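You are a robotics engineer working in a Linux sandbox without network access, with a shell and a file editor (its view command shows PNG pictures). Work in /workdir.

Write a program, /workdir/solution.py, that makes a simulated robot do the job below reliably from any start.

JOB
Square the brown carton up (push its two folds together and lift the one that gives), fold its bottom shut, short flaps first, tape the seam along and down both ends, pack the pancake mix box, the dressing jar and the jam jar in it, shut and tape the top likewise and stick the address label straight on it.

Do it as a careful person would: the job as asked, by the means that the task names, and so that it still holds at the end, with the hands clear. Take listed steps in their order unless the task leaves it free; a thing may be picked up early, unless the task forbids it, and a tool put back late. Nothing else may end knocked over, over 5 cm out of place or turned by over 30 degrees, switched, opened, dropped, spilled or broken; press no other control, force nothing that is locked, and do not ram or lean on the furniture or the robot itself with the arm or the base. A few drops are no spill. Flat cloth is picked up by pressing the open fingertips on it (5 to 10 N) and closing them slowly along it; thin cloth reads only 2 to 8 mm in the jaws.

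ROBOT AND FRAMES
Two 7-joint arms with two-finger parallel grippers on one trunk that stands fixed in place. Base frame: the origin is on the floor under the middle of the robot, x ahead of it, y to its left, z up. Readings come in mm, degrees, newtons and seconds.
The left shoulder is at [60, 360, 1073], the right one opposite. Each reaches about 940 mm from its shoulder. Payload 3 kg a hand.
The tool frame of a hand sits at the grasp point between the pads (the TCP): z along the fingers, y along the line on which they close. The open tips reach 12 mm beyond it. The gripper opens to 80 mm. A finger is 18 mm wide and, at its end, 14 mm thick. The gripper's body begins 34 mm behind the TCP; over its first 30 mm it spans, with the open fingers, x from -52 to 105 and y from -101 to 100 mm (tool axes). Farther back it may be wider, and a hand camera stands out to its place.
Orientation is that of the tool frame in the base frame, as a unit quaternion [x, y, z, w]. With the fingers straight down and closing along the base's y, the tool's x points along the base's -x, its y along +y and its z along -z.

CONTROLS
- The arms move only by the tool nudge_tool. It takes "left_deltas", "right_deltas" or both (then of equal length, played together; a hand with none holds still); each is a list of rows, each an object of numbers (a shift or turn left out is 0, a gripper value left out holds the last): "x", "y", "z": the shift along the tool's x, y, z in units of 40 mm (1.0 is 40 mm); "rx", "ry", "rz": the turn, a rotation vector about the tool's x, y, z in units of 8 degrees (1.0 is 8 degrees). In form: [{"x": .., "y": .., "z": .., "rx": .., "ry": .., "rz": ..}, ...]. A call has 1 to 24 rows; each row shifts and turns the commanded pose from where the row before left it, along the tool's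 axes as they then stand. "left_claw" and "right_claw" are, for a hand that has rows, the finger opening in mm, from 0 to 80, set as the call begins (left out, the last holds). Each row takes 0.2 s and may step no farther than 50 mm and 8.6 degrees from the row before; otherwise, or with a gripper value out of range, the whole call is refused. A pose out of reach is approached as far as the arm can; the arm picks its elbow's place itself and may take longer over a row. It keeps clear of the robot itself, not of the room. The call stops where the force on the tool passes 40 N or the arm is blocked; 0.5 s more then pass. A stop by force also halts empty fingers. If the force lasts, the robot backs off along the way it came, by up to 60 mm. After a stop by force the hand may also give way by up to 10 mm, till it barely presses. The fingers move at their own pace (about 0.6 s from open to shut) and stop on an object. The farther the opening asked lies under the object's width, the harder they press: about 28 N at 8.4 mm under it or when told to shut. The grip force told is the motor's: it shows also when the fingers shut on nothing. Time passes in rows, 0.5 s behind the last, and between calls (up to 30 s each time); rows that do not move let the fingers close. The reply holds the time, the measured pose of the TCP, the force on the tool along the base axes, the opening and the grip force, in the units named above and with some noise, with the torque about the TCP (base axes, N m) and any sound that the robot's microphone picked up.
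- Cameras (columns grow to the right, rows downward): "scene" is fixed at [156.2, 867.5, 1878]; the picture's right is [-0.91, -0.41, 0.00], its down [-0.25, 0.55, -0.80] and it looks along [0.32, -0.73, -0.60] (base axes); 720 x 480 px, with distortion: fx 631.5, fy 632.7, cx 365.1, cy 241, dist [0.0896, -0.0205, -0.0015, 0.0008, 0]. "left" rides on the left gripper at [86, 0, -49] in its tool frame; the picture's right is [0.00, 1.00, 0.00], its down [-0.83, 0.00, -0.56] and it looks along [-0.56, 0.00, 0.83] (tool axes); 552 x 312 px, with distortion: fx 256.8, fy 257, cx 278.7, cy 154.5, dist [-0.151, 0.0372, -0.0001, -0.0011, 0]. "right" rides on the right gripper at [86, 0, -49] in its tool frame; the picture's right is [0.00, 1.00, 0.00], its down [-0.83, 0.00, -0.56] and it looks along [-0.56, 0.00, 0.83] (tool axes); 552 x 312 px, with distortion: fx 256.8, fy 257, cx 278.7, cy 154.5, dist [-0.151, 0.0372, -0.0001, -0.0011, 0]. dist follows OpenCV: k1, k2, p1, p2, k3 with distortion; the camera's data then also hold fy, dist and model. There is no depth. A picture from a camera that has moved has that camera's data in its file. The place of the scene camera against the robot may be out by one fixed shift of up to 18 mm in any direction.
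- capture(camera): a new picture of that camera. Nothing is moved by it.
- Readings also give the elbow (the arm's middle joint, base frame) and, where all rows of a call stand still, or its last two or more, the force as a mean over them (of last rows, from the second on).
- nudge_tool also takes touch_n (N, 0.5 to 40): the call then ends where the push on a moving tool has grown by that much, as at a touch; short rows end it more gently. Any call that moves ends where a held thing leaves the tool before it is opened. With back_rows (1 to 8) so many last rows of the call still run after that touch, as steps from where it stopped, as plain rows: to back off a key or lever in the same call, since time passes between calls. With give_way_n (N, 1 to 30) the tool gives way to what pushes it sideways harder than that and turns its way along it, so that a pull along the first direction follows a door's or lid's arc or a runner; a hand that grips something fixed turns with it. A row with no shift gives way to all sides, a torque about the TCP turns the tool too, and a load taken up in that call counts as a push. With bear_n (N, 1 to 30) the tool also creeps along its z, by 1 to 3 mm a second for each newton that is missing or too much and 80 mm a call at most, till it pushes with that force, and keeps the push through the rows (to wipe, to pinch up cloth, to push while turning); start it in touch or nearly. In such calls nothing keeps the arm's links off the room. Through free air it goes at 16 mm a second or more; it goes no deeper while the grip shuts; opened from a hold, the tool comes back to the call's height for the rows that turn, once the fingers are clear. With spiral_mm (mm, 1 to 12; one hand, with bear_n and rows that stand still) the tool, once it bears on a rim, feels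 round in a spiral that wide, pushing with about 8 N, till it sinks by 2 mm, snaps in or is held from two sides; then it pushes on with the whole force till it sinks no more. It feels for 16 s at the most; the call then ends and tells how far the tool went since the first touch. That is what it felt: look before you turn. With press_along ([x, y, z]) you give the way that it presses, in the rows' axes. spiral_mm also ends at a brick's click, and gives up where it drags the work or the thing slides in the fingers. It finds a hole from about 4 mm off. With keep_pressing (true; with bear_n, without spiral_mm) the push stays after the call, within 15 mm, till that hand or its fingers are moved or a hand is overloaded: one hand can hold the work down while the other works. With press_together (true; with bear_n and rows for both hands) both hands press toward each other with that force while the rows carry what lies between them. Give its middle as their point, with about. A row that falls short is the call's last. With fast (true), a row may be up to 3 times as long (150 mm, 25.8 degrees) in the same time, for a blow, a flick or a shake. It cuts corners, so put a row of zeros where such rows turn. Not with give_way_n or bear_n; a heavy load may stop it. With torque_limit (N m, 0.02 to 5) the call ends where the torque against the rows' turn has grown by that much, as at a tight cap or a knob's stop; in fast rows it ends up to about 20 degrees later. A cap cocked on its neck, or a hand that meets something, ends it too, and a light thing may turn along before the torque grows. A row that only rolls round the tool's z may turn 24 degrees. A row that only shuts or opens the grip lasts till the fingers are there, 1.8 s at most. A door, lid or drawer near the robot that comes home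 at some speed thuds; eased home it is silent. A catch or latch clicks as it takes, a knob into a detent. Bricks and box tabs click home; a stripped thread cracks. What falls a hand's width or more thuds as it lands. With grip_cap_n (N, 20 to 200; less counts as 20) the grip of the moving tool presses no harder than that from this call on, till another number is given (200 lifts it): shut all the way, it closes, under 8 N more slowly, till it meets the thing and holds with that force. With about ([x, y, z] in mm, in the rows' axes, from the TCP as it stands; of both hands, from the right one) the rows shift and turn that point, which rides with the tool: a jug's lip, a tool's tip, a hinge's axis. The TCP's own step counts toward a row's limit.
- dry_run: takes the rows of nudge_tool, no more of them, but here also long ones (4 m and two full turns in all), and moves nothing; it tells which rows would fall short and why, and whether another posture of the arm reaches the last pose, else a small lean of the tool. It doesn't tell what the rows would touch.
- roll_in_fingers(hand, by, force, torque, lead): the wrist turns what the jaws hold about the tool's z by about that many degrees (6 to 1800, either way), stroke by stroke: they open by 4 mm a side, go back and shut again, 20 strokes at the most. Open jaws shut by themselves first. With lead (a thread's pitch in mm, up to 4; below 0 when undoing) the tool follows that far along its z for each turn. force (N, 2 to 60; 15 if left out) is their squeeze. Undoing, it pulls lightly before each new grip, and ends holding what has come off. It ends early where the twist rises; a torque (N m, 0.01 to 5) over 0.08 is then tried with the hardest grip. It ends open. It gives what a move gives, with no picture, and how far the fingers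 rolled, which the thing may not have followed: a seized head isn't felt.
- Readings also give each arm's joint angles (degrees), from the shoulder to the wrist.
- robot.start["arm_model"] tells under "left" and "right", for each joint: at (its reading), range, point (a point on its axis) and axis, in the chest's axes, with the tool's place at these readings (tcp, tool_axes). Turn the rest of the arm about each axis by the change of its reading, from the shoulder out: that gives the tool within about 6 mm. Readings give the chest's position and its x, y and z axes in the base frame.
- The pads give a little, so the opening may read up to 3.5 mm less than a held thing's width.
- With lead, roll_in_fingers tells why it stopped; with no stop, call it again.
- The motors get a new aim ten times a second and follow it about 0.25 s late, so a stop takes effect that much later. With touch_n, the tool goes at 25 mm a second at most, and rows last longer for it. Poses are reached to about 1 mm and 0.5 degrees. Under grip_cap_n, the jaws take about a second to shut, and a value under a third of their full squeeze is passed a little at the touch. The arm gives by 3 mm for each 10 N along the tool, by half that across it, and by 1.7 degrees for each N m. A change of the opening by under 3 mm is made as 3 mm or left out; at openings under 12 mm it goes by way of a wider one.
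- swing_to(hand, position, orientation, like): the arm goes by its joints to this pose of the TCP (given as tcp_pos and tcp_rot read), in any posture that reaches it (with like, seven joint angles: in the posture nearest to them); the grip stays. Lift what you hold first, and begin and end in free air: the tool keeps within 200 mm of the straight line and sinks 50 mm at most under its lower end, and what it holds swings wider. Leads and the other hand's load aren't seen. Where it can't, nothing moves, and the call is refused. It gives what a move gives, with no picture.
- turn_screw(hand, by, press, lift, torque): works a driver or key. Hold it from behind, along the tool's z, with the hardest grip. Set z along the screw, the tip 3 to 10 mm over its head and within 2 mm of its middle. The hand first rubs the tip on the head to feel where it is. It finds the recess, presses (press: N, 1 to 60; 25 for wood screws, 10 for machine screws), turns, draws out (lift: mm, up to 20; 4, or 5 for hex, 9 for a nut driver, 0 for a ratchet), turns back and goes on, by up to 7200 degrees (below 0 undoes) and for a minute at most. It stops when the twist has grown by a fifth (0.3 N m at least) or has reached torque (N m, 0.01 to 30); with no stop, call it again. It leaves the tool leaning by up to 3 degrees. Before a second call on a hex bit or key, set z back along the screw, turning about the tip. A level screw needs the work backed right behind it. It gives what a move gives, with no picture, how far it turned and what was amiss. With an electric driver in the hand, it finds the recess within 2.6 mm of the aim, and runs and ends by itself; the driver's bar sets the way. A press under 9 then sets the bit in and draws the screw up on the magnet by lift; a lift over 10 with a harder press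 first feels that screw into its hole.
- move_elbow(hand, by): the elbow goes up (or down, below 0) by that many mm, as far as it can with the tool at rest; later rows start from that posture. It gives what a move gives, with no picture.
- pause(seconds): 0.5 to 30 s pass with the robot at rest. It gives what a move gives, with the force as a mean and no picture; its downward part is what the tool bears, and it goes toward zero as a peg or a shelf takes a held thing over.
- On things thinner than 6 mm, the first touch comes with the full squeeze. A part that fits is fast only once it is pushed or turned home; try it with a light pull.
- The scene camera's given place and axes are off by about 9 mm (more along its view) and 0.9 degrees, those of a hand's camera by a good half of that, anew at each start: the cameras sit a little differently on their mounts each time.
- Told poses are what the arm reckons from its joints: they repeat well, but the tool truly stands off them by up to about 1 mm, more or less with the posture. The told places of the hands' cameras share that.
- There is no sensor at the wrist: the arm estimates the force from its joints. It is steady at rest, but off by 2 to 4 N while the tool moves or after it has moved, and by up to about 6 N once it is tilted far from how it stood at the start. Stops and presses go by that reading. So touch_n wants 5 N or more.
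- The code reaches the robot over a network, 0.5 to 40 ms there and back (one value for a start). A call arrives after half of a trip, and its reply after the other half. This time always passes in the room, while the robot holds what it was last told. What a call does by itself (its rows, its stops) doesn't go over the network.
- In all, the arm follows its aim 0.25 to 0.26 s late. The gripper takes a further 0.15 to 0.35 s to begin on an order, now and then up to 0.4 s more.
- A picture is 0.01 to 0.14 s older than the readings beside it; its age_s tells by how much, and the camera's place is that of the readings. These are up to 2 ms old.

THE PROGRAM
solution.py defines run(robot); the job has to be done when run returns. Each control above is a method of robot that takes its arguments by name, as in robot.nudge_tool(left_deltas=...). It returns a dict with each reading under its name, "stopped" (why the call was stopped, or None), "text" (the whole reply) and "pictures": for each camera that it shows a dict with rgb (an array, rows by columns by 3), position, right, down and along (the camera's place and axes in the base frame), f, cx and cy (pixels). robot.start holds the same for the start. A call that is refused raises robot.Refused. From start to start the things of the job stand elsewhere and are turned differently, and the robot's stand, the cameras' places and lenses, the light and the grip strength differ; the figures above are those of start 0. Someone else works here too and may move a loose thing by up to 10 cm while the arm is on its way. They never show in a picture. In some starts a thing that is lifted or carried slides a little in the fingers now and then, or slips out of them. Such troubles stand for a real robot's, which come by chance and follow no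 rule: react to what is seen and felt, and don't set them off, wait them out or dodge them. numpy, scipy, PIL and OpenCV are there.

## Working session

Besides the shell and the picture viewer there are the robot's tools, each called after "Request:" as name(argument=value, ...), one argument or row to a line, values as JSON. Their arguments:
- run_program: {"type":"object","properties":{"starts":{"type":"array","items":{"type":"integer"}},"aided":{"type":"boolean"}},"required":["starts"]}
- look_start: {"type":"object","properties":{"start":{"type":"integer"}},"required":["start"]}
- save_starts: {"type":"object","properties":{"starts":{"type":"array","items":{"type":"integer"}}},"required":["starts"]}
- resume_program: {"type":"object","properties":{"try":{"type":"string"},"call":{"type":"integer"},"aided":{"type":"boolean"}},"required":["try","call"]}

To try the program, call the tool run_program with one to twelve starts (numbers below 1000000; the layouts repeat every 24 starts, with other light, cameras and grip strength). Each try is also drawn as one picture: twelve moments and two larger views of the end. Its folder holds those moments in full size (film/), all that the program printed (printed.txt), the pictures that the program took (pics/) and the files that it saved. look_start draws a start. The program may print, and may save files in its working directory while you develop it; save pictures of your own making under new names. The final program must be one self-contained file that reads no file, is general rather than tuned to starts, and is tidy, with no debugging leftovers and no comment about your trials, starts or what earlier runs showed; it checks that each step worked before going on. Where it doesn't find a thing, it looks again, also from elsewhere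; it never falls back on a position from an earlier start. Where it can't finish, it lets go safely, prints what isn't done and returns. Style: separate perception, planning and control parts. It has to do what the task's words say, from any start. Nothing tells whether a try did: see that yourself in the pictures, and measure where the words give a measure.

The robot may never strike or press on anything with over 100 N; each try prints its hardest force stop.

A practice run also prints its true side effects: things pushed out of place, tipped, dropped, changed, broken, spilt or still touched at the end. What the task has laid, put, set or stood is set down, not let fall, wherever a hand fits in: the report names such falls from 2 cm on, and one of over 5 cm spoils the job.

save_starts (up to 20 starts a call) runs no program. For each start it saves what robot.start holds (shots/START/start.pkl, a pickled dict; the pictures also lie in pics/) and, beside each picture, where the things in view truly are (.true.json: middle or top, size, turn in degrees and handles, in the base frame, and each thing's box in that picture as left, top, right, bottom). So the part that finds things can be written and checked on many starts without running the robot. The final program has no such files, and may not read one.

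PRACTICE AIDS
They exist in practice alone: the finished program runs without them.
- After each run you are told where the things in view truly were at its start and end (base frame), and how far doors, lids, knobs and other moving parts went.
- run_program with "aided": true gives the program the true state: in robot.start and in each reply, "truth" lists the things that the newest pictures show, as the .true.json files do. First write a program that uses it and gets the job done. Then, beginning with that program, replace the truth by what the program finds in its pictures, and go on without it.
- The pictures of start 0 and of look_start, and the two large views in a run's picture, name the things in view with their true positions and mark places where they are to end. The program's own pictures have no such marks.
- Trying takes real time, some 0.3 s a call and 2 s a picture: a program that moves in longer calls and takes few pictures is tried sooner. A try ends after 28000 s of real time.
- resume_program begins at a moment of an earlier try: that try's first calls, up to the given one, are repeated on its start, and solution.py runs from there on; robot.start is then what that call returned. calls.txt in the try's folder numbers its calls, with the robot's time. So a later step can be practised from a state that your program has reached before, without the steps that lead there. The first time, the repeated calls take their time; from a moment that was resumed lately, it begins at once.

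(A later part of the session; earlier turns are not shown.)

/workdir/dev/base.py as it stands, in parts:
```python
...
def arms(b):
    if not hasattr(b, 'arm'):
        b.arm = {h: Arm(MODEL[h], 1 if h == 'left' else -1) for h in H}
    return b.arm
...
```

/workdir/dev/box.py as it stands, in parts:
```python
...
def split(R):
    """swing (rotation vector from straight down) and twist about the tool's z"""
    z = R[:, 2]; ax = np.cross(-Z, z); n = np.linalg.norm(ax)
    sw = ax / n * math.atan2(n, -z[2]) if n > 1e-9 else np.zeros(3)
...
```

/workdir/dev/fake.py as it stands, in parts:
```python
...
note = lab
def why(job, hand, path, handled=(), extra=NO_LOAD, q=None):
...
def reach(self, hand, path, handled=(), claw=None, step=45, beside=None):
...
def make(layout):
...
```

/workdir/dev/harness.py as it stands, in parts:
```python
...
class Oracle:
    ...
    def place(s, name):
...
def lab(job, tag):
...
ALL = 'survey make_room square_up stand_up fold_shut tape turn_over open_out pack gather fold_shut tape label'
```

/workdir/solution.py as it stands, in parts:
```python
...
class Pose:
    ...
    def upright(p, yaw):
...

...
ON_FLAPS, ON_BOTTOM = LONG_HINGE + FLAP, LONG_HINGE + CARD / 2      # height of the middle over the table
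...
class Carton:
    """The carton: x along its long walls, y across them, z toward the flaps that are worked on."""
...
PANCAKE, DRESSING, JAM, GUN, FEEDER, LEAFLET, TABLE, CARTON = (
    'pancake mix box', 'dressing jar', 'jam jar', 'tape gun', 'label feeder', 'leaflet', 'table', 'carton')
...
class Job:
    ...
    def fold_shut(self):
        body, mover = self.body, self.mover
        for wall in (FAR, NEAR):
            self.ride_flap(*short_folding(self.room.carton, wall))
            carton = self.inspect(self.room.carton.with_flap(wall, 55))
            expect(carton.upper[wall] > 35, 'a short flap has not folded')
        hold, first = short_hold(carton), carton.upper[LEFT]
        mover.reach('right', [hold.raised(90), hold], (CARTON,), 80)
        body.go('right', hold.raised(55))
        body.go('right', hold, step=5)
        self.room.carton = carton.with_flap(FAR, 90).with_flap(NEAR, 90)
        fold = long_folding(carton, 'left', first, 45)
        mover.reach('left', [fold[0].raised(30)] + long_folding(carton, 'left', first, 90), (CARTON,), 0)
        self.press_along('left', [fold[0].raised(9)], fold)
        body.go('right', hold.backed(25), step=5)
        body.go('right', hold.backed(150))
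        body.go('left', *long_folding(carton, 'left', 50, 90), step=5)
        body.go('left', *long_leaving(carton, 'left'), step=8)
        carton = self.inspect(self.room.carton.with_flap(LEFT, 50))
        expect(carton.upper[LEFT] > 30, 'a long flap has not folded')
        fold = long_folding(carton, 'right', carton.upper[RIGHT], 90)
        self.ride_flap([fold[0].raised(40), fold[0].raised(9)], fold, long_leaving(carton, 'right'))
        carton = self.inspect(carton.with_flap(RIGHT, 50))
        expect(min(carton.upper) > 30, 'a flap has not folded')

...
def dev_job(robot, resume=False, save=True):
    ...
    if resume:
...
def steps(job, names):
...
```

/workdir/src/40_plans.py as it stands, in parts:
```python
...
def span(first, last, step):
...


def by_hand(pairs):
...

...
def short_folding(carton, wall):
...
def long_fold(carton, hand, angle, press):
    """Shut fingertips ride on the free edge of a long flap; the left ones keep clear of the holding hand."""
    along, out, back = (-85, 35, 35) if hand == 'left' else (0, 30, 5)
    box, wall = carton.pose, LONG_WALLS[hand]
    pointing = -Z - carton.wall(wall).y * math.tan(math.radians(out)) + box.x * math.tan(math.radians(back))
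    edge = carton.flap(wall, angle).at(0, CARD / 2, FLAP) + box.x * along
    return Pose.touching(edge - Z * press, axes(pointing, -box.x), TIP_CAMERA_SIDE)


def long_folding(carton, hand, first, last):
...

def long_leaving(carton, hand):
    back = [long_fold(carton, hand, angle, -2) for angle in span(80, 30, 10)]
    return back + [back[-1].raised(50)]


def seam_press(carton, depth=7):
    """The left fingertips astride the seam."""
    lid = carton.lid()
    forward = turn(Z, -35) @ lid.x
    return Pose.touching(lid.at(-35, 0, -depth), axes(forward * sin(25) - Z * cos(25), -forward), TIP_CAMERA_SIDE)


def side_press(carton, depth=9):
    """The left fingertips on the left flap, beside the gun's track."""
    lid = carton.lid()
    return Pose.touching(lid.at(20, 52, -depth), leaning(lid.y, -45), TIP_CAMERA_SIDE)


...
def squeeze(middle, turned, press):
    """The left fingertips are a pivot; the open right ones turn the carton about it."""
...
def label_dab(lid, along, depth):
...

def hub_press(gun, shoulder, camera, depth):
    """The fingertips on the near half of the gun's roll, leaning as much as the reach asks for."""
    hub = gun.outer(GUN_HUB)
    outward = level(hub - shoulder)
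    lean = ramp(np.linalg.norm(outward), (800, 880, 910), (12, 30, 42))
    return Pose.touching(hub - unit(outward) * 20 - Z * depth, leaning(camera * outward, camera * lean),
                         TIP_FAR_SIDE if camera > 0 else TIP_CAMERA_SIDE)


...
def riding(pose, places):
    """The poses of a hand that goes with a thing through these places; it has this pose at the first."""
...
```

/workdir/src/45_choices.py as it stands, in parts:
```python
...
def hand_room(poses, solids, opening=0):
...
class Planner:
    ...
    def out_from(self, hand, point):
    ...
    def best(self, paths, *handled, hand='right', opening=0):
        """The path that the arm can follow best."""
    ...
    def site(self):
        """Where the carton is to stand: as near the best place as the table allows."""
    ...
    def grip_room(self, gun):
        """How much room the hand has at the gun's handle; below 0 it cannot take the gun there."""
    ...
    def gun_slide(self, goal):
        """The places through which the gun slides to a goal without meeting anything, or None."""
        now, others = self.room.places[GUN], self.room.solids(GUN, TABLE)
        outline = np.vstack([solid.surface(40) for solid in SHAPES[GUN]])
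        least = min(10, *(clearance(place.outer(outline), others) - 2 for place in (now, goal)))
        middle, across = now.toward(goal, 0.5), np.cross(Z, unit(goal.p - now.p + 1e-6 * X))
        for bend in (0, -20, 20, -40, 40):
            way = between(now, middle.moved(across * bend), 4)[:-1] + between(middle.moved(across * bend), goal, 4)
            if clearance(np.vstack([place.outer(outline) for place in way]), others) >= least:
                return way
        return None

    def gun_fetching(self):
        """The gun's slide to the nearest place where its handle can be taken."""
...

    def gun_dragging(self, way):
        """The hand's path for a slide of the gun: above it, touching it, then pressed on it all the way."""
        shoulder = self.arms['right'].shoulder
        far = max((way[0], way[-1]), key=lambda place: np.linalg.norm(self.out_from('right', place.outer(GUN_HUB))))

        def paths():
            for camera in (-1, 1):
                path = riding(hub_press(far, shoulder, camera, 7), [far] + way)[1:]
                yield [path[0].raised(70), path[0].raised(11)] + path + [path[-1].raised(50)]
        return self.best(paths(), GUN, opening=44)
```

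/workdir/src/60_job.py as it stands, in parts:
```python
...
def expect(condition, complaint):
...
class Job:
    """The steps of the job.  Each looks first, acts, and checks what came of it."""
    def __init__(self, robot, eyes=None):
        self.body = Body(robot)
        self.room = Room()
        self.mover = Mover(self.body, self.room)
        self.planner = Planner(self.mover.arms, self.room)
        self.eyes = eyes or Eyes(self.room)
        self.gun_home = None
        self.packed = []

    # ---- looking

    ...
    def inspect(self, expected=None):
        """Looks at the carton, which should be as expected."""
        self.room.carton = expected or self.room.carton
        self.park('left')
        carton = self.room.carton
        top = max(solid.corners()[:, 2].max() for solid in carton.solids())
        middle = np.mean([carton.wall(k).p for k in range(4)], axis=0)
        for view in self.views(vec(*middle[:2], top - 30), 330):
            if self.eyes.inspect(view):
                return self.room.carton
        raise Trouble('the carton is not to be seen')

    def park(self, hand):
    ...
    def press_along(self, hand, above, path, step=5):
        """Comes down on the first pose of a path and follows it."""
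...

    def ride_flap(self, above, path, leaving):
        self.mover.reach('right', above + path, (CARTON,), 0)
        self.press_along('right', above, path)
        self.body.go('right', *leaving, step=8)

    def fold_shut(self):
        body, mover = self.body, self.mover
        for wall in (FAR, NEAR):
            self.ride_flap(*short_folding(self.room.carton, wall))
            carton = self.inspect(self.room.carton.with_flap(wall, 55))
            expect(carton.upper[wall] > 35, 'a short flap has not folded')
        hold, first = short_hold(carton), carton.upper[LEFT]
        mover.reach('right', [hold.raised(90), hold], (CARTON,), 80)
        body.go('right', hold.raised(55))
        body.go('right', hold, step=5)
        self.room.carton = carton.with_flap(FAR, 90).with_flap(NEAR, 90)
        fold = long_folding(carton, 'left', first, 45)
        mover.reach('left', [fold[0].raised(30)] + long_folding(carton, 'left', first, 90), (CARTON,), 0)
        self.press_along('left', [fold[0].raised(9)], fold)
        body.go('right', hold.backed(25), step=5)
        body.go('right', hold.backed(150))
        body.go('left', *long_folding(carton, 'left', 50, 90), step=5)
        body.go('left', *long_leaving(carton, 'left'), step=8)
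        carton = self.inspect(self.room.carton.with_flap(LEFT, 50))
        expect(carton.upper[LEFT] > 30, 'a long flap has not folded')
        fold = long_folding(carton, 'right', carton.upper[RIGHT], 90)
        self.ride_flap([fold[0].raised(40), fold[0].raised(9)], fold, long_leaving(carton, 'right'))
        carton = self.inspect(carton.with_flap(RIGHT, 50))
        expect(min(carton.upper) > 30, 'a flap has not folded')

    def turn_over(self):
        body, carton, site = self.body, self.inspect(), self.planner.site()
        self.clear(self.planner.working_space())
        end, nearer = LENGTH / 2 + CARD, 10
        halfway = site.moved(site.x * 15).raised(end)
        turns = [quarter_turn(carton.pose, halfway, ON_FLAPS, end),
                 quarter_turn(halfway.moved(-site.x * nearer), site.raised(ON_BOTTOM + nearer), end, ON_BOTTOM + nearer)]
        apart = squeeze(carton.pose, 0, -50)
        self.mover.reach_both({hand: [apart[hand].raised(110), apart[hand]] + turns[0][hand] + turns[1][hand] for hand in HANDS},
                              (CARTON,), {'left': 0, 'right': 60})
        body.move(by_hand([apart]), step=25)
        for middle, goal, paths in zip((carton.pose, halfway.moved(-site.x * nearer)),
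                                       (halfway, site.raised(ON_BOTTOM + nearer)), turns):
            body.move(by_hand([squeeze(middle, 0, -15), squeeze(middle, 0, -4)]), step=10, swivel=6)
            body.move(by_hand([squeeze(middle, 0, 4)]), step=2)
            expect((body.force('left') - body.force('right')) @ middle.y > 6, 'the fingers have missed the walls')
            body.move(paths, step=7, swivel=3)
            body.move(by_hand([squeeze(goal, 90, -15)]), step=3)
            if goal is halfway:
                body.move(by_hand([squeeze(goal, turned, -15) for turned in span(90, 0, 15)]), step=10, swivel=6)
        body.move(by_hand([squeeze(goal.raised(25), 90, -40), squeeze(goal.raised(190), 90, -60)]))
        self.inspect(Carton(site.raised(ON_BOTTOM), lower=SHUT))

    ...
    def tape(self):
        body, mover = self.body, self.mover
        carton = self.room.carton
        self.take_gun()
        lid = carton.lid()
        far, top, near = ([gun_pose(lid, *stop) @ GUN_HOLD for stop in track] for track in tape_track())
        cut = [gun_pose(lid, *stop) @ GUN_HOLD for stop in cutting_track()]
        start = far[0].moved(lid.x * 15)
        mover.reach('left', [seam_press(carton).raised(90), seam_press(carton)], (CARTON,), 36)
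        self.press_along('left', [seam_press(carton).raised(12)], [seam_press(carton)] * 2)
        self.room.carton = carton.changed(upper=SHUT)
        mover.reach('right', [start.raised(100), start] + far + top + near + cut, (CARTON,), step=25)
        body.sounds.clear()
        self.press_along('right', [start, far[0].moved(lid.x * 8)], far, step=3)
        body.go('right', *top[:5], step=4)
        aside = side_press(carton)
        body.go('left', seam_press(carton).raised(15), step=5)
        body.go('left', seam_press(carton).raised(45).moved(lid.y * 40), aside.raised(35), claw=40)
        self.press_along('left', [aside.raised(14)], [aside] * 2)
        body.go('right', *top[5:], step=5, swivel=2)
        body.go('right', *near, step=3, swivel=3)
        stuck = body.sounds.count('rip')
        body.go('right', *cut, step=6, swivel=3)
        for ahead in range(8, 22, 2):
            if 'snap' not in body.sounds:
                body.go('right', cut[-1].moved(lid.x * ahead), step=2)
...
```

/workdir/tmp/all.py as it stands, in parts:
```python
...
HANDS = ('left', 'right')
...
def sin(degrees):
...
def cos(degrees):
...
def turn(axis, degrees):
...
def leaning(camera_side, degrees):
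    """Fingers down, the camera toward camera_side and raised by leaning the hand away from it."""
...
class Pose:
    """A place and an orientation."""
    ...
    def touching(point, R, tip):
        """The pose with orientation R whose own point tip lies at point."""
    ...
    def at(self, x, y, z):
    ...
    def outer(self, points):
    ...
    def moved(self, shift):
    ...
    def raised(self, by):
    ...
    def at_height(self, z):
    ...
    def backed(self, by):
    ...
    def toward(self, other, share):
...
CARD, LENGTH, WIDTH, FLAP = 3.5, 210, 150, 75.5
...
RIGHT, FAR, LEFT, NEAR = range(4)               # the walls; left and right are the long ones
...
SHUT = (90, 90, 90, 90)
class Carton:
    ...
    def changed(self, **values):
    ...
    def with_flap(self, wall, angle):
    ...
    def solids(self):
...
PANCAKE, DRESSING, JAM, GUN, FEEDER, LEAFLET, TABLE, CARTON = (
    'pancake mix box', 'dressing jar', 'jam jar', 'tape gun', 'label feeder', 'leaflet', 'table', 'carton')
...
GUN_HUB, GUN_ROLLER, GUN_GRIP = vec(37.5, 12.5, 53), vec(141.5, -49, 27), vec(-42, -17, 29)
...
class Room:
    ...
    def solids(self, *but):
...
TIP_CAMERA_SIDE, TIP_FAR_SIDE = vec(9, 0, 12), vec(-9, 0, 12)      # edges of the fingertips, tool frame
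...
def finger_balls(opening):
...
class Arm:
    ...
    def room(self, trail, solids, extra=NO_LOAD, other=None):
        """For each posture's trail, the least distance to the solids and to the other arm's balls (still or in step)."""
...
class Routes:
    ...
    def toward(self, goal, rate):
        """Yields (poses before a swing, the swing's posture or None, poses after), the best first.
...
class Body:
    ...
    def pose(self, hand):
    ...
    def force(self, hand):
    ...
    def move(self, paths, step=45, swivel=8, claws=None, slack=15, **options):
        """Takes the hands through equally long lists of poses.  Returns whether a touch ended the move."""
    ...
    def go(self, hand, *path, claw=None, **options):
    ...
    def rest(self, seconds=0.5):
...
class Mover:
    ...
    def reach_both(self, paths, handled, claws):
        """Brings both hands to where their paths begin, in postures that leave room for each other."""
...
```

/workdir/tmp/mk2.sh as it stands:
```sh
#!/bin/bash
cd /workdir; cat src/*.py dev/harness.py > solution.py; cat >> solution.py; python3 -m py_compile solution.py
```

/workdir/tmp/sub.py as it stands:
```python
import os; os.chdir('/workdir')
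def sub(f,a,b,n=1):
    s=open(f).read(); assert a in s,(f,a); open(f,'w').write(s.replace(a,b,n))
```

```bash
cd /workdir
python3 - <<'E'
exec(open('/workdir/tmp/sub.py').read())
f='/workdir/src/40_plans.py'
sub(f,"(-85, 35, 35) if hand == 'left' else (0, 30, 5)","(-85, 35, 35) if hand == 'left' else (60, 30, 5)")
s=open(f).read()
a=s.index('def long_leaving'); b=s.index('def side_press')
s=s[:a]+'''def seam_press(carton, depth=7):
    """The left fingertips astride the seam, at its near end."""
    lid = carton.lid()
    return Pose.touching(lid.at(-82, 0, -depth), leaning(-lid.x, -35), TIP_CAMERA_SIDE)


'''+s[b:]
open(f,'w').write(s)
f='/workdir/src/60_job.py'
s=open(f).read()
a=s.index("        mover.reach('left', [fold[0].raised(30)] + long_folding"); b=s.index('    def turn_over')
s=s[:a]+'''        mover.reach('left', [fold[0].raised(30)] + long_folding(carton, 'left', first, 90) + [seam_press(carton), side_press(carton)],
                    (CARTON,), 0)
        self.press_along('left', [fold[0].raised(9)], fold)
        body.go('right', hold.backed(25), step=5)
        body.go('right', hold.backed(150))
        body.go('left', *long_folding(carton, 'left', 50, 90), step=5)
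        self.room.carton = self.room.carton.with_flap(LEFT, 90)
        fold = long_folding(carton, 'right', carton.upper[RIGHT], 90)
        self.ride_flap([fold[0].raised(40), fold[0].raised(9)], fold)
        body.go('left', seam_press(carton), claw=30, step=3, swivel=4)
        body.go('right', fold[-1].raised(12), step=4)
        body.go('right', fold[-1].backed(110))
        self.holding = True
        expect(min(self.inspect(carton.changed(upper=SHUT)).upper) > 80, 'the flaps are not shut')

'''+s[b:]
open(f,'w').write(s)
sub(f,'''    def ride_flap(self, above, path, leaving):
        self.mover.reach('right', above + path, (CARTON,), 0)
        self.press_along('right', above, path)
        self.body.go('right', *leaving, step=8)
''','''    def ride_flap(self, above, path):
        self.mover.reach('right', above + path, (CARTON,), 0)
        self.press_along('right', above, path)
''')
sub(f,'''            self.ride_flap(*short_folding(self.room.carton, wall))
''','''            above, fold, leaving = short_folding(self.room.carton, wall)
            self.ride_flap(above, fold)
            body.go('right', *leaving, step=8)
''')
sub(f,'''        self.park('left')
        carton = self.room.carton
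        top''','''        if not self.holding:
            self.park('left')
        carton = self.room.carton
        top''')
sub(f,"        self.packed = []\n","        self.packed = []\n        self.holding = False\n")
sub(f,'''        mover.reach('left', [seam_press(carton).raised(90), seam_press(carton)], (CARTON,), 36)
        self.press_along('left', [seam_press(carton).raised(12)], [seam_press(carton)] * 2)
        self.room.carton = carton.changed(upper=SHUT)
''','')
sub(f,'''        body.go('left', seam_press(carton).raised(15), step=5)
        body.go('left', seam_press(carton).raised(45).moved(lid.y * 40), aside.raised(35), claw=40)''','''        body.go('left', body.aim['left'].raised(15), step=5)
        body.go('left', body.aim['left'].moved(lid.y * 40 + Z * 30), aside.raised(35), claw=40)''')
sub(f,'''        self.park('left')
        note(''','''        self.holding = False
        self.park('left')
        note(''')
E
OMP_NUM_THREADS=1 python3 dev/fake.py 11; awk '$2>873 && $2<877' runs/058*/calls.txt
```

```text
11 survey    t   9 n  8 cpu  0 swings 0 gap 205 (27, 4) (20, 4) (999, '') (999, '')
11 make_room t  62 n 47 cpu  1 swings 0 gap  88 (27, 4) (30, 4) (388, 'panca') (20, 'jam j')
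11 square_up t 121 n 70 cpu  1 swings 1 gap  91 (16, 7) (44, 7) (-1, 'table') (18, 'label')
11 stand_up  t 151 n 82 cpu  2 swings 0 gap  71 (12, 4) (33, 4) (88, 'table') (329, 'table')
11 fold_shut t 255 n125 cpu  1 swings 0 gap   0 (25, 6) (35, 7) (149, 'panca') (156, 'leafl')
11 tape      t 444 n202 cpu  4 swings 0 gap  18 (29, 4) (11, 4) (113, 'dress') (12, 'label')
11 turn_over t 506 n227 cpu  4 swings 1 gap 175 (29, 2) (16, 1) (8, 'panca') (23, 'table')
11 open_out  t 540 n241 cpu  2 swings 1 gap  47 (21, 3) (17, 2) (57, 'panca') (92, 'label')
11 pack      t 635 n295 cpu  2 swings 0 gap  39 (29, 4) (16, 3) (389, 'panca') (12, 'dress')
11 gather    t 668 n309 cpu  0 swings 0 gap 124 (24, 4) (24, 3) (83, 'table') (37, 'label')
11 fold_shut t 776 n352 cpu  3 swings 0 gap   4 (18, 6) (21, 7) (61, 'jam j') (41, 'dress')
11 tape      t 965 n430 cpu  5 swings 1 gap  18 (18, 3) (13, 4) (66, 'jam j') (12, 'label')
11 label     t1014 n455 cpu  2 swings 1 gap 225 (18, 3) (15, 5) (417, 'table') (23, 'table')
625 874.9 s nudge_tool
626 874.9 s capture
627 875.0 s dry_run
```

```bash
cd /workdir && tmp/mk2.sh <<'E'
def run(robot):
    job = dev_job(robot, True); b = job.body; P = job.room.places
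    P.update({TABLE: Pose((793.5, -323.5, 740)), LEAFLET: Pose((971, -120, 740)), FEEDER: Pose((713, -615, 740)), GUN: Pose.upright((920, -597, 740), 97)})
    job.room.carton = carton = Carton(Pose.upright((670.5, -252, 740 + ON_BOTTOM), -8.6), (-9.7, 55.2, -10.5, 54.2), lower=SHUT)
    steps(job, 'fold_shut tape label')
E
sed -i 's/        for wall in (FAR, NEAR):$/        for wall in ():/; s/        hold, first = short_hold(carton), carton.upper\[LEFT\]/        carton = self.room.carton; hold, first = short_hold(carton), carton.upper[LEFT]/' solution.py; grep -n "for wall in ()" solution.py
```

```text
1305:        for wall in ():
```

Request:
resume_program(
  try="058_start11",
  call=626,
  aided=true,
)

```text
start 11: the program ran to its end; ended at 936 s after 36 calls; force stops 0; side effects: food carton back top is still touched; food carton front top is still touched; picture: runs/060_start11/film.png
truly, at the start (base frame, mm): brown carton middle [707.0, -255.0, 742.0], turned -90.0 degrees; pancake mix box middle [578.0, 11.0, 761.0], turned 94.0 degrees; brown carton inside top [662.0, -255.0, 818.0], turned -90.0 degrees; dressing jar middle [779.0, -50.0, 772.0], turned 37.0 degrees; jam jar middle [723.0, 80.0, 772.0], turned -146.0 degrees; address label middle [687.0, -615.0, 815.0], turned -90.0 degrees; brown carton back bottom flap middle [618.0, -405.0, 751.0], turned to 0.0 degrees (shut 90.0, open 0.0); brown carton right bottom flap middle [622.0, -435.0, 744.0], turned to -0.0 degrees (shut 90.0, open 0.0); brown carton front bottom flap middle [618.0, -255.0, 742.0], turned to 0.0 degrees (shut 90.0, open 0.0); brown carton left bottom flap middle [622.0, -225.0, 748.0], turned to 0.0 degrees (shut 90.0, open 0.0);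 brown carton back wall middle [707.0, -405.0, 751.0], turned to 178.0 degrees (shut 90.0, open 0.0); brown carton right wall middle [707.0, -435.0, 744.0], turned to 2.0 degrees (shut 90.0, open 0.0); brown carton left wall middle [707.0, -225.0, 748.0], turned to 2.0 degrees (shut 90.0, open 0.0)
truly, at the end (base frame, mm): brown carton middle [657.0, -319.0, 792.0], turned 168.0 degrees; pancake mix box middle [672.0, -243.0, 764.0], turned -102.0 degrees; dressing jar middle [727.0, -260.0, 780.0], turned 90.0 degrees; jam jar middle [612.0, -231.0, 780.0], turned -41.0 degrees; address label middle [687.0, -615.0, 815.0], turned -90.0 degrees; brown carton right top flap middle [605.0, -230.0, 839.0], turned to 89.7 degrees (shut 90.0, open 0.0); brown carton right wall middle [567.0, -222.0, 792.0], turned to 89.8 degrees (shut 90.0, open 0.0); brown carton front top flap middle [664.0, -282.0, 843.0], turned to 89.6 degrees (shut 90.0, open 0.0); brown carton back top flap middle [680.0, -206.0, 843.0], turned to 90.0 degrees (shut 90.0, open 0.0); brown carton back wall middle [687.0, -168.0, 792.0], turned to 90.2 degrees (shut 90.0, open 0.0); brown carton left top flap middle [739.0, -258.0, 839.0], turned to 89.7 degrees (shut 90.0, open 0.0); brown carton left wall middle [777.0, -265.0, 792.0], turned to 89.8 degrees (shut 90.0, open 0.0); label feeder middle [713.0, -615.0, 777.0], turned -90.0 degrees; red tape gun middle [917.0, -597.0, 769.0], turned 96.0 degrees; leaflet middle [971.0, -120.0, 885.0], turned -90.0 degrees
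truly, parts that move: brown carton back bottom flap turns from 90 (shut) to 0 (open) degrees: 0 at the start, 0 to 90 on the way, 90 at the end; brown carton right bottom flap turns from 90 (shut) to 0 (open) degrees: -0 at the start, -0 to 89.7 on the way, 89.7 at the end; brown carton front bottom flap turns from 90 (shut) to 0 (open) degrees: 0 at the start, 0 to 90 on the way, 90 at the end; brown carton left bottom flap turns from 90 (shut) to 0 (open) degrees: 0 at the start, 0 to 89.7 on the way, 89.7 at the end; brown carton back wall turns from 90 (shut) to 0 (open) degrees: 178 at the start, 90.2 to 178 on the way, 90.2 at the end; brown carton right wall turns from 90 (shut) to 0 (open) degrees: 2 at the start, 2 to 89.8 on the way, 89.8 at the end; brown carton left wall turns from 90 (shut) to 0 (open) degrees: 2 at the start, 2 to 89.8 on the way, 89.8 at the end; brown carton right top flap turns from 90 (shut) to 0 (open) degrees: -1.3 at the start, -1.3 to 107.4 on the way, 89.7 at the end
== fold_shut 876
  t930 carton [ 672.1 -243.5  792.2] yaw -11.5 [89.6 89.7 90.  89.7] 90
== tape 930
  see tape gun [ 917. -597.] 96 
  see tape gun [ 917. -597.] 96 
FAIL Trouble('the right hand cannot reach there') [('tape', 1427), ('take_gun', 1395), ('slide_gun', 1382), ('approach', 1187), ('<lambda>', 1382), ('gun_dragging', 982), ('best', 829)]
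 t936 L [ 589.9 -232.3  860.4] F[-3.7 -3.5  5.4] w30.1 R [ 731.3 -545.4 1061.1] F[ 0.5  0.9 -0.9] w80.0
[[ 86.   63.5 -46.1  83.3  27.7  23.8  36.3]] [[-43.9  25.5  34.   92.2 -16.3  58.3   9.4]]
```

```bash
cd /workdir && cat > tmp/t1.py <<'E'
import sys; sys.argv=['x']
exec(open('/workdir/dev/fake.py').read().split("if __name__")[0])
robot, job = make(11); P = job.room.places
P.update({TABLE: Pose((793.5, -323.5, 740)), LEAFLET: Pose((971, -120, 740)), FEEDER: Pose((713, -615, 740)), GUN: Pose.upright((917, -597, 740), 96)})
job.room.carton = Carton(Pose.upright((672.1, -243.5, 740 + ON_BOTTOM), -11.5), SHUT, lower=SHUT)
pl = job.planner
way = pl.gun_fetching(); print([(w.p[:2], round(w.yaw)) for w in way[::2]], pl.grip_room(way[-1]))
sh = pl.arms['right'].shoulder
for camera in (-1, 1):
    path = riding(hub_press(way[0], sh, camera, 7), [way[0]] + way)[1:]
    path = [path[0].raised(70), path[0].raised(11)] + path + [path[-1].raised(50)]
    print(camera, path[2].p, path[-2].p); why(job, 'right', path, (GUN,), finger_balls(44))
E
OMP_NUM_THREADS=1 python3 tmp/t1.py
```

```text
[(array([ 917., -597.]), 96), (array([ 889., -564.]), 96), (array([ 861., -531.]), 96), (array([ 833., -498.]), 96), (array([ 805., -465.]), 96)] 16.82859210452103
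-1 [ 884. -557.  801.] [ 772. -425.  801.]
   q [-14.  59.   1.  66.  -1.  29.   1.] arm 332 margin 31 j4 at 3/14 ['label feeder -1 step 3 ball 20', 'carton -13 step 11 ball 14']
   q [-8. 59. -8. 66. 12. 29. -6.] arm 311 margin 31 j4 at 3/14 ['label feeder -1 step 3 ball 20', 'carton -13 step 11 ball 14']
   q [-19.  59.   8.  66. -12.  29.   6.] arm 351 margin 31 j4 at 3/14 ['label feeder -1 step 3 ball 20', 'carton -13 step 11 ball 14']
1 [ 884. -557.  801.] [ 772. -425.  801.]
   q [ -19.   59.    9.   66.  -13.   29. -174.] arm 352 margin 31 j4 at 3/14 ['label feeder 13 step 8 ball 14', 'carton -13 step 11 ball 6']
   q [ -26.   61.   19.   65.  -26.   31. -167.] arm 376 margin 30 j4 at 3/14 ['label feeder 13 step 8 ball 14', 'carton -13 step 11 ball 6']
   q [ -31.   63.   28.   64.  -38.   34. -162.] arm 392 margin 28 j2 at 3/14 ['label feeder 13 step 8 ball 14', 'carton -13 step 11 ball 6']
```

```bash
cd /workdir && python3 - <<'E'
exec(open('/workdir/tmp/sub.py').read())
f='/workdir/src/40_plans.py'
sub(f,"def hub_press(gun, shoulder, camera, depth):","def hub_press(gun, shoulder, camera, aside, depth):")
sub(f,"leaning(camera * outward, camera * lean),","leaning(turn(Z, aside) @ outward * camera, camera * lean),")
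sub(f,"(-85, 35, 35) if hand == 'left' else (60, 30, 5)","(-85, 35, 35) if hand == 'left' else (25, 30, 5)")
f='/workdir/src/45_choices.py'
s=open(f).read()
a=s.index('    def gun_dragging'); 
s=s[:a]+'''    def gun_presses(self, way):
        """The hand's paths for a slide of the gun that leave it room: above it, touching it, then pressed on it all the way."""
        far = max((way[0], way[-1]), key=lambda place: np.linalg.norm(self.out_from('right', place.outer(GUN_HUB))))
        fixed = [solid for solid in self.room.solids(GUN) if not solid.support]
        for aside, camera in itertools.product((0, -20, 20), (-1, 1)):
            path = riding(hub_press(far, self.arms['right'].shoulder, camera, aside, 7), [far] + way)[1:]
            if hand_room(path, fixed, 44) > 2:
                yield [path[0].raised(70), path[0].raised(11)] + path + [path[-1].raised(50)]

    def gun_dragging(self, way):
        return self.best(self.gun_presses(way), GUN, opening=44)

'''
open(f,'w').write(s)
sub(f,'''                    if way:
                        return way''','''                    if way and any(self.gun_presses(way)):
                        return way''')
E
sed -i 's/hub_press(way\[0\], sh, camera, 7)/hub_press(way[0], sh, camera, 0, 7)/' tmp/t1.py; time OMP_NUM_THREADS=1 python3 tmp/t1.py | head -3;  OMP_NUM_THREADS=1 python3 dev/fake.py 11 -q; tail -8 runs/060*/calls.txt
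```

```text
[(array([ 917., -597.]), 96), (array([ 889., -564.]), 96), (array([ 861., -531.]), 96), (array([ 833., -498.]), 96), (array([ 805., -465.]), 96)] 16.82859210452103
-1 [ 884. -557.  801.] [ 772. -425.  801.]
   q [-14.  59.   1.  66.  -1.  29.   1.] arm 332 margin 31 j4 at 3/14 ['label feeder -1 step 3 ball 20', 'carton -13 step 11 ball 14']
11 square_up t 121 n 70 cpu  1 swings 1 gap  91 (16, 7) (44, 7) (-1, 'table') (18, 'label')
11 fold_shut t 255 n125 cpu  1 swings 0 gap  -1 (25, 6) (35, 7) (149, 'panca') (156, 'leafl')
11 fold_shut t 776 n353 cpu  3 swings 0 gap  -1 (18, 6) (22, 7) (61, 'jam j') (41, 'dress')
655 929.6 s capture
656 930.6 s dry_run
657 933.4 s nudge_tool
658 933.5 s capture
659 934.2 s dry_run
660 935.8 s nudge_tool
661 935.8 s capture
662 936.2 s capture
real	0m0.425s
user	0m0.403s
sys	0m0.021s
```

```bash
cd /workdir && tmp/mk2.sh <<'E'
def run(robot):
    job = dev_job(robot, True); b = job.body; P = job.room.places
    P.update({TABLE: Pose((793.5, -323.5, 740)), LEAFLET: Pose((971, -120, 740)), FEEDER: Pose((713, -615, 740)), GUN: Pose.upright((917, -597, 740), 96)})
    job.room.carton = Carton(Pose.upright((672.1, -243.5, 740 + ON_BOTTOM), -11.5), SHUT, lower=SHUT)
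    job.holding = True; b.aim['left'] = b.aim['left'].raised(-3)
    steps(job, 'tape label')
E
```

```text
(no output)
```

Request:
resume_program(
  try="060_start11",
  call=662,
  aided=true,
)

```text
start 11: the program ran to its end; ended at 1175 s after 141 calls; force stops 0; side effects: none; picture: runs/061_start11/film.png
truly, at the start (base frame, mm): brown carton middle [707.0, -255.0, 742.0], turned -90.0 degrees; pancake mix box middle [578.0, 11.0, 761.0], turned 94.0 degrees; brown carton inside top [662.0, -255.0, 818.0], turned -90.0 degrees; dressing jar middle [779.0, -50.0, 772.0], turned 37.0 degrees; jam jar middle [723.0, 80.0, 772.0], turned -146.0 degrees; address label middle [687.0, -615.0, 815.0], turned -90.0 degrees; brown carton back bottom flap middle [618.0, -405.0, 751.0], turned to 0.0 degrees (shut 90.0, open 0.0); brown carton right bottom flap middle [622.0, -435.0, 744.0], turned to -0.0 degrees (shut 90.0, open 0.0); brown carton front bottom flap middle [618.0, -255.0, 742.0], turned to 0.0 degrees (shut 90.0, open 0.0); brown carton left bottom flap middle [622.0, -225.0, 748.0], turned to 0.0 degrees (shut 90.0, open 0.0); brown carton back wall middle [707.0, -405.0, 751.0], turned to 178.0 degrees (shut 90.0, open 0.0); brown carton right wall middle [707.0, -435.0, 744.0], turned to 2.0 degrees (shut 90.0, open 0.0); brown carton left wall middle [707.0, -225.0, 748.0], turned to 2.0 degrees (shut 90.0, open 0.0)
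truly, at the end (base frame, mm): brown carton middle [657.0, -318.0, 792.0], turned 169.0 degrees; address label middle [666.0, -278.0, 845.0], turned -101.0 degrees; brown carton right top flap middle [604.0, -229.0, 839.0], turned to 89.8 degrees (shut 90.0, open 0.0); brown carton front top flap middle [665.0, -280.0, 843.0], turned to 90.1 degrees (shut 90.0, open 0.0); brown carton back top flap middle [679.0, -204.0, 843.0], turned to 90.1 degrees (shut 90.0, open 0.0); brown carton right wall middle [567.0, -221.0, 792.0], turned to 89.8 degrees (shut 90.0, open 0.0); brown carton left top flap middle [739.0, -256.0, 839.0], turned to 89.8 degrees (shut 90.0, open 0.0); brown carton back wall middle [686.0, -167.0, 792.0], turned to 90.2 degrees (shut 90.0, open 0.0); brown carton left wall middle [777.0, -263.0, 792.0], turned to 89.8 degrees (shut 90.0, open 0.0); leaflet middle [971.0, -120.0, 885.0], turned -90.0 degrees; label feeder middle [713.0, -615.0, 777.0], turned -90.0 degrees
truly, parts that move: brown carton back bottom flap turns from 90 (shut) to 0 (open) degrees: 0 at the start, 0 to 90 on the way, 90 at the end; brown carton right bottom flap turns from 90 (shut) to 0 (open) degrees: -0 at the start, -0 to -0 on the way, -0 at the end; brown carton front bottom flap turns from 90 (shut) to 0 (open) degrees: 0 at the start, 0 to 90 on the way, 90 at the end; brown carton left bottom flap turns from 90 (shut) to 0 (open) degrees: 0 at the start, 0 to 89.7 on the way, 89.7 at the end; brown carton back wall turns from 90 (shut) to 0 (open) degrees: 178 at the start, 90.2 to 178 on the way, 90.2 at the end; brown carton right wall turns from 90 (shut) to 0 (open) degrees: 2 at the start, 2 to 89.8 on the way, 89.8 at the end; brown carton left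 wall turns from 90 (shut) to 0 (open) degrees: 2 at the start, 2 to 89.8 on the way, 89.8 at the end; brown carton front top flap turns from 90 (shut) to 0 (open) degrees: -9.7 at the start, -10.5 to 90.3 on the way, 90.1 at the end
== tape 937
  see tape gun [ 917. -597.] 96 
  see tape gun [ 917. -597.] 96 
  see tape gun [ 917. -597.] 96 
  see tape gun [ 808. -464.] 98 
  see tape gun [ 808. -464.] 98 
  see tape gun [ 808. -464.] 98 
    heard: rip
    heard: rip, rip
    heard: rip, rip, rip, rip
    heard: rip, rip, rip, rip
    heard: rip, rip
    heard: rip
    heard: rip, snap, rip
    heard: snap
rips 16 ['rip', 'rip', 'rip', 'rip', 'rip', 'rip', 'rip', 'rip', 'rip', 'rip', 'rip', 'rip', 'rip', 'rip', 'rip', 'rip', 'snap', 'snap']
  see tape gun [ 810. -467.] 98 
  see tape gun [ 810. -467.] 98 
  see tape gun [ 810. -467.] 98 
  see tape gun [ 918. -595.] 96 
== label 1119
  t1122 carton [ 674.8 -242.2  792.2] yaw -11.0 [90.2 89.9 90.3 89.9] 90
  see label feeder [ 713. -615.] 0 
  see label feeder [ 713. -615.] 0 
at [ 636.3 -615.4  827.8] [ 0.2 -0.3 -0.3] 49.9 [687.0, -615.0, 815.0] -90.0 0 [76.0, 114.0, 0.0] [814.0, 816.0]
grip [ 638.  -615.4  832. ] [3.4 0.7 6.2] 0.3 [689.0, -615.0, 824.0] -90.0 0 [76.0, 114.0, 0.0] [815.0, 834.0]
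peeled [ 686.8 -615.7  957.2] [ 0.7 -1.4  1.2] 0.3 [727.0, -615.0, 923.0] -90.0 43 [76.0, 114.0, 0.0] [887.0, 959.0]
over [ 665.  -278.1  979.9] [-1.3 -0.1 -1.1] 0.3 [696.0, -283.0, 937.0] -101.0 55 [76.0, 114.0, 0.0] [892.0, 982.0]
lay [ 651.3 -274.7  919. ] [-0.8  0.2  0.1] 0.3 [690.0, -282.0, 883.0] -101.0 43 [76.0, 114.0, 0.0] [845.0, 922.0]
lay [ 635.7 -272.6  898.7] [ 0.6 -0.2 -1.8] 0.3 [680.0, -281.0, 873.0] -101.0 29 [76.0, 114.0, 0.0] [845.0, 901.0]
lay [ 626.  -270.4  874.6] [ 1.6 -0.3 -0.2] 0.3 [673.0, -279.0, 861.0] -101.0 5 [76.0, 114.0, 0.0] [845.0, 877.0]
lay [ 623.3 -270.1  869.1] [ 4.  -2.6  9.4] 0.3 [671.0, -279.0, 858.0] -101.0 2 [76.0, 114.0, 0.0] [845.0, 872.0]
open [ 622.6 -269.5  869.9] [ 1.6 -0.8  0.9] 12.3 [669.0, -278.0, 857.0] -101.0 3 [76.0, 114.0, 0.0] [845.0, 869.0]
back [ 615.8 -268.3  877.4] [0.9 0.5 1. ] 12.3 [668.0, -278.0, 858.0] -101.0 13 [76.0, 114.0, 0.0] [845.0, 870.0]
back [ 608.7 -267.1  884.4] [-0.3 -0.8  0.4] 12.3 [666.0, -278.0, 845.0] -101.0 0 [76.0, 114.0, 0.0] [845.0, 845.0]
back [ 594.7 -264.3  898.6] [-0.8 -1.  -0.1] 12.3 [666.0, -278.0, 845.0] -101.0 0 [76.0, 114.0, 0.0] [845.0, 845.0]
off [ 594.5 -264.4  995.1] [ 2.1 -0.4  1. ] 12.3 [666.0, -278.0, 845.0] -101.0 0 [76.0, 114.0, 0.0] [845.0, 845.0]
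```

View /workdir/runs/061_start11/film.png

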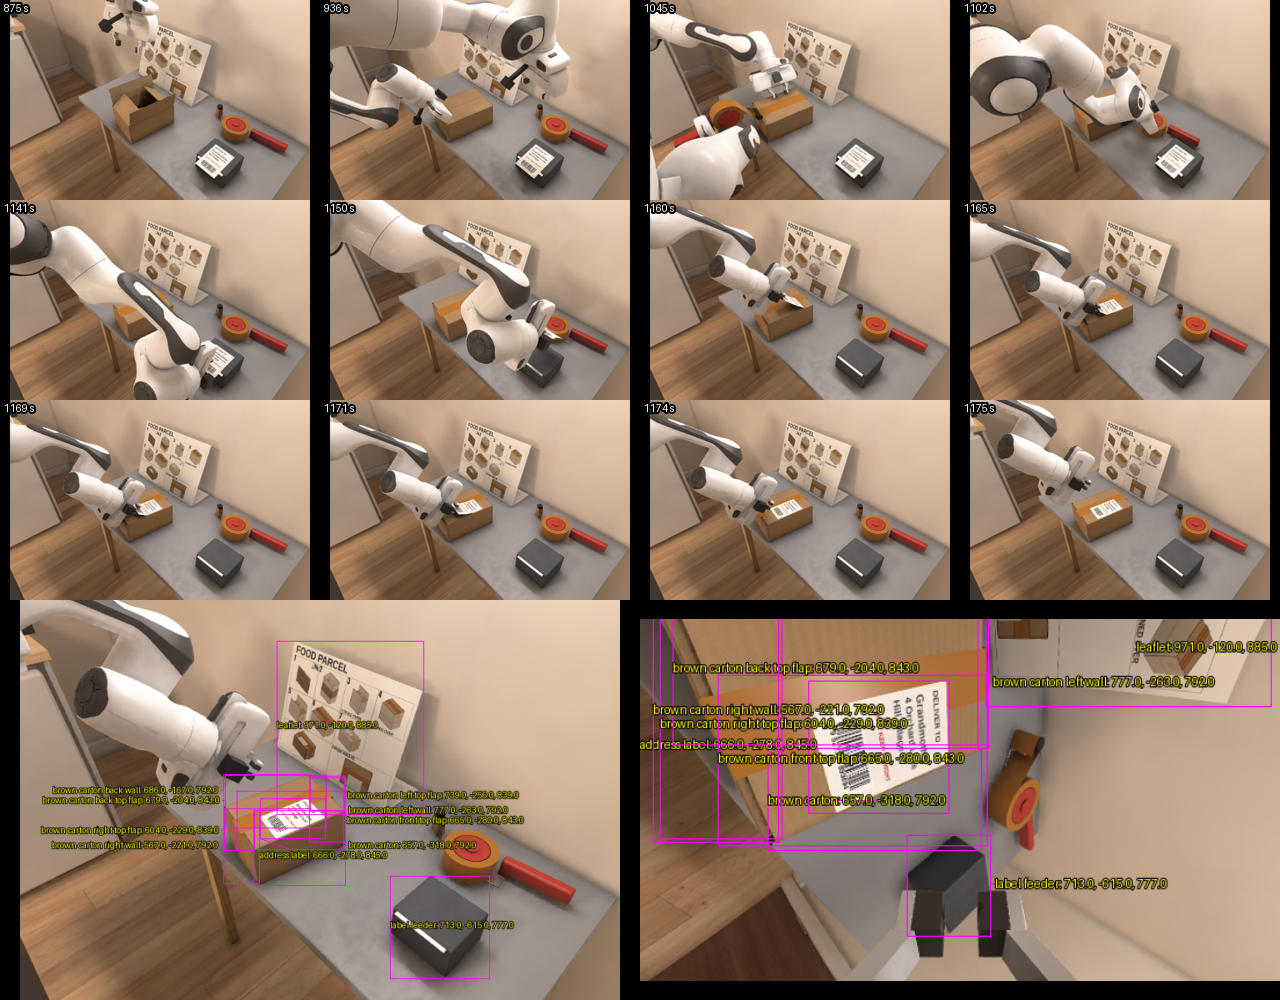

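```bash
cd /workdir && ls runs/061*/pics/*.png | xargs -n1 basename | tr '\n' ' '; ls runs/061*/film; awk '$2>1035 && $2<1062' runs/061*/calls.txt | tr '\n' ';'; cat tmp/crop.py
```

```text
751_scene.png 755_right.png 758_right.png 762_right.png 771_right.png 774_right.png 778_right.png 824_right.png 827_right.png 831_right.png 841_right.png 844_right.png 845_scene.png 848_right.png 853_right.png 855_scene.png 856_right.png 858_scene.png 859_right.png 862_scene.png 863_right.png 866_scene.png 867_right.png 869_scene.png 870_right.png 872_scene.png 873_right.png 875_scene.png 876_right.png 878_scene.png 879_right.png 882_scene.png 883_right.png 885_scene.png 886_right.png 888_scene.png 889_right.png 891_scene.png 892_right.png 894_scene.png 895_right.png 00_875s.png
01_936s.png
02_1045s.png
03_1102s.png
04_1141s.png
05_1150s.png
06_1160s.png
07_1165s.png
08_1169s.png
09_1171s.png
10_1174s.png
11_1175s.png
712 1040.0 s nudge_tool;713 1045.3 s nudge_tool;714 1050.7 s nudge_tool;715 1054.0 s nudge_tool;716 1059.3 s nudge_tool;import sys
from PIL import Image, ImageDraw
out, cols, sc = sys.argv[1], int(sys.argv[2]), float(sys.argv[3]); box = tuple(int(v) for v in sys.argv[4].split(','))
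ims = []
for f in sys.argv[5:]:
    im = Image.open(f).convert('RGB').crop(box); im = im.resize((int(im.width * sc), int(im.height * sc)), Image.LANCZOS)
    ImageDraw.Draw(im).text((2, 2), f.split('/')[-1][:-4], fill='yellow'); ims.append(im)
w, h = ims[0].size; M = Image.new('RGB', (w * cols, h * -(-len(ims) // cols)))
for i, im in enumerate(ims): M.paste(im, (w * (i % cols), h * (i // cols)))
M.save(out)
```

```bash
cd /workdir && P=runs/061_start11/pics; python3 tmp/crop.py tmp/a.png 2 3 230,190,470,370 $P/845_scene.png $P/894_scene.png; python3 tmp/mont.py tmp/b.png 3 0.9 $P/844_right.png $P/848_right.png $P/853_right.png $P/863_right.png $P/879_right.png $P/895_right.png; python3 - <<'E'
import cv2, numpy as np
a=cv2.imread('/workdir/tmp/a.png'); b=cv2.imread('/workdir/tmp/b.png'); w=max(a.shape[1],b.shape[1])
cv2.imwrite('/workdir/tmp/m.png', np.vstack([np.pad(x,((0,0),(0,w-x.shape[1]),(0,0))) for x in (a,b)]))
E
```

```text
(no output)
```

View /workdir/tmp/m.png

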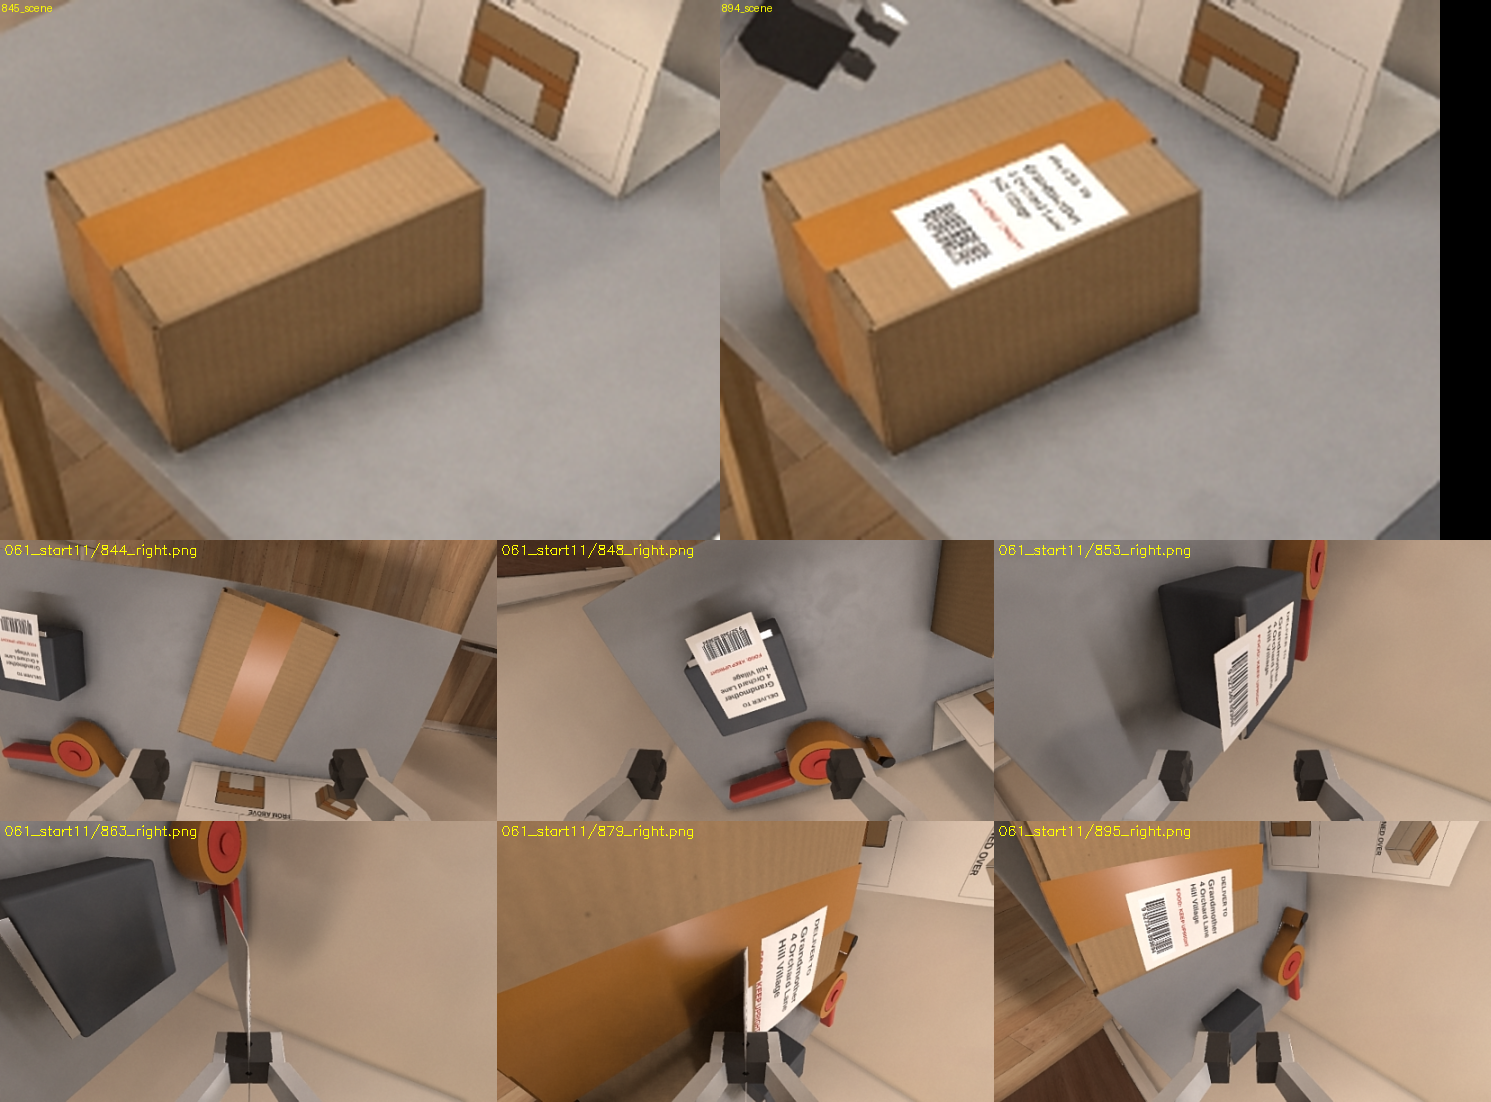

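```bash
cd /workdir
tail -1 runs/061*/calls.txt; tmp/mk2.sh <<'E'
def run(robot):
    job = dev_job(robot, True); b = job.body; P = job.room.places
    P.update({TABLE: Pose((793.5, -323.5, 740)), LEAFLET: Pose((971, -120, 740)), FEEDER: Pose((713, -615, 740)), GUN: Pose.upright((917, -597, 740), 96)})
    job.room.carton = c = Carton(Pose.upright((672, -242.3, 740 + ON_BOTTOM), -11), SHUT, lower=SHUT)
    lid = c.lid()
    job.mover.reach('right', [label_dab(lid, 48, -50), label_dab(lid, -48, 0)], (CARTON,), 24)
    for along in span(48, -48, 16):
        b.go('right', label_dab(lid, along, -8), step=15); b.go('right', label_dab(lid, along, 5), step=2); print(b.force('right'), b.reading['text'].count('heard'))
        b.go('right', label_dab(lid, along, -8), step=5)
    b.go('right', label_dab(lid, 0, -100)); lab(job, 'dabbed')
    end = LENGTH / 2 + CARD; site = job.planner.site(); half = site.moved(site.x * 15).raised(end)
    t = by_hand([squeeze(c.pose, 0, 9)] + [squeeze(c.pose.toward(half, a / 90).at_height(740 + ON_BOTTOM * cos(a) + end * sin(a) + 5), a, 9) for a in span(0, 90, 7.5)])
    apart = squeeze(c.pose, 0, -50)
    job.mover.reach_both({h: [apart[h].raised(110), apart[h]] + t[h] for h in HANDS}, (CARTON,), {'left': 0, 'right': 60})
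    b.move(by_hand([apart]), step=25); b.move(by_hand([squeeze(c.pose, 0, -4)]), step=10); b.move(t, step=5, swivel=3); b.rest(2); lab(job, 'tilted')
E
```

```text
803 1175.5 s capture
```

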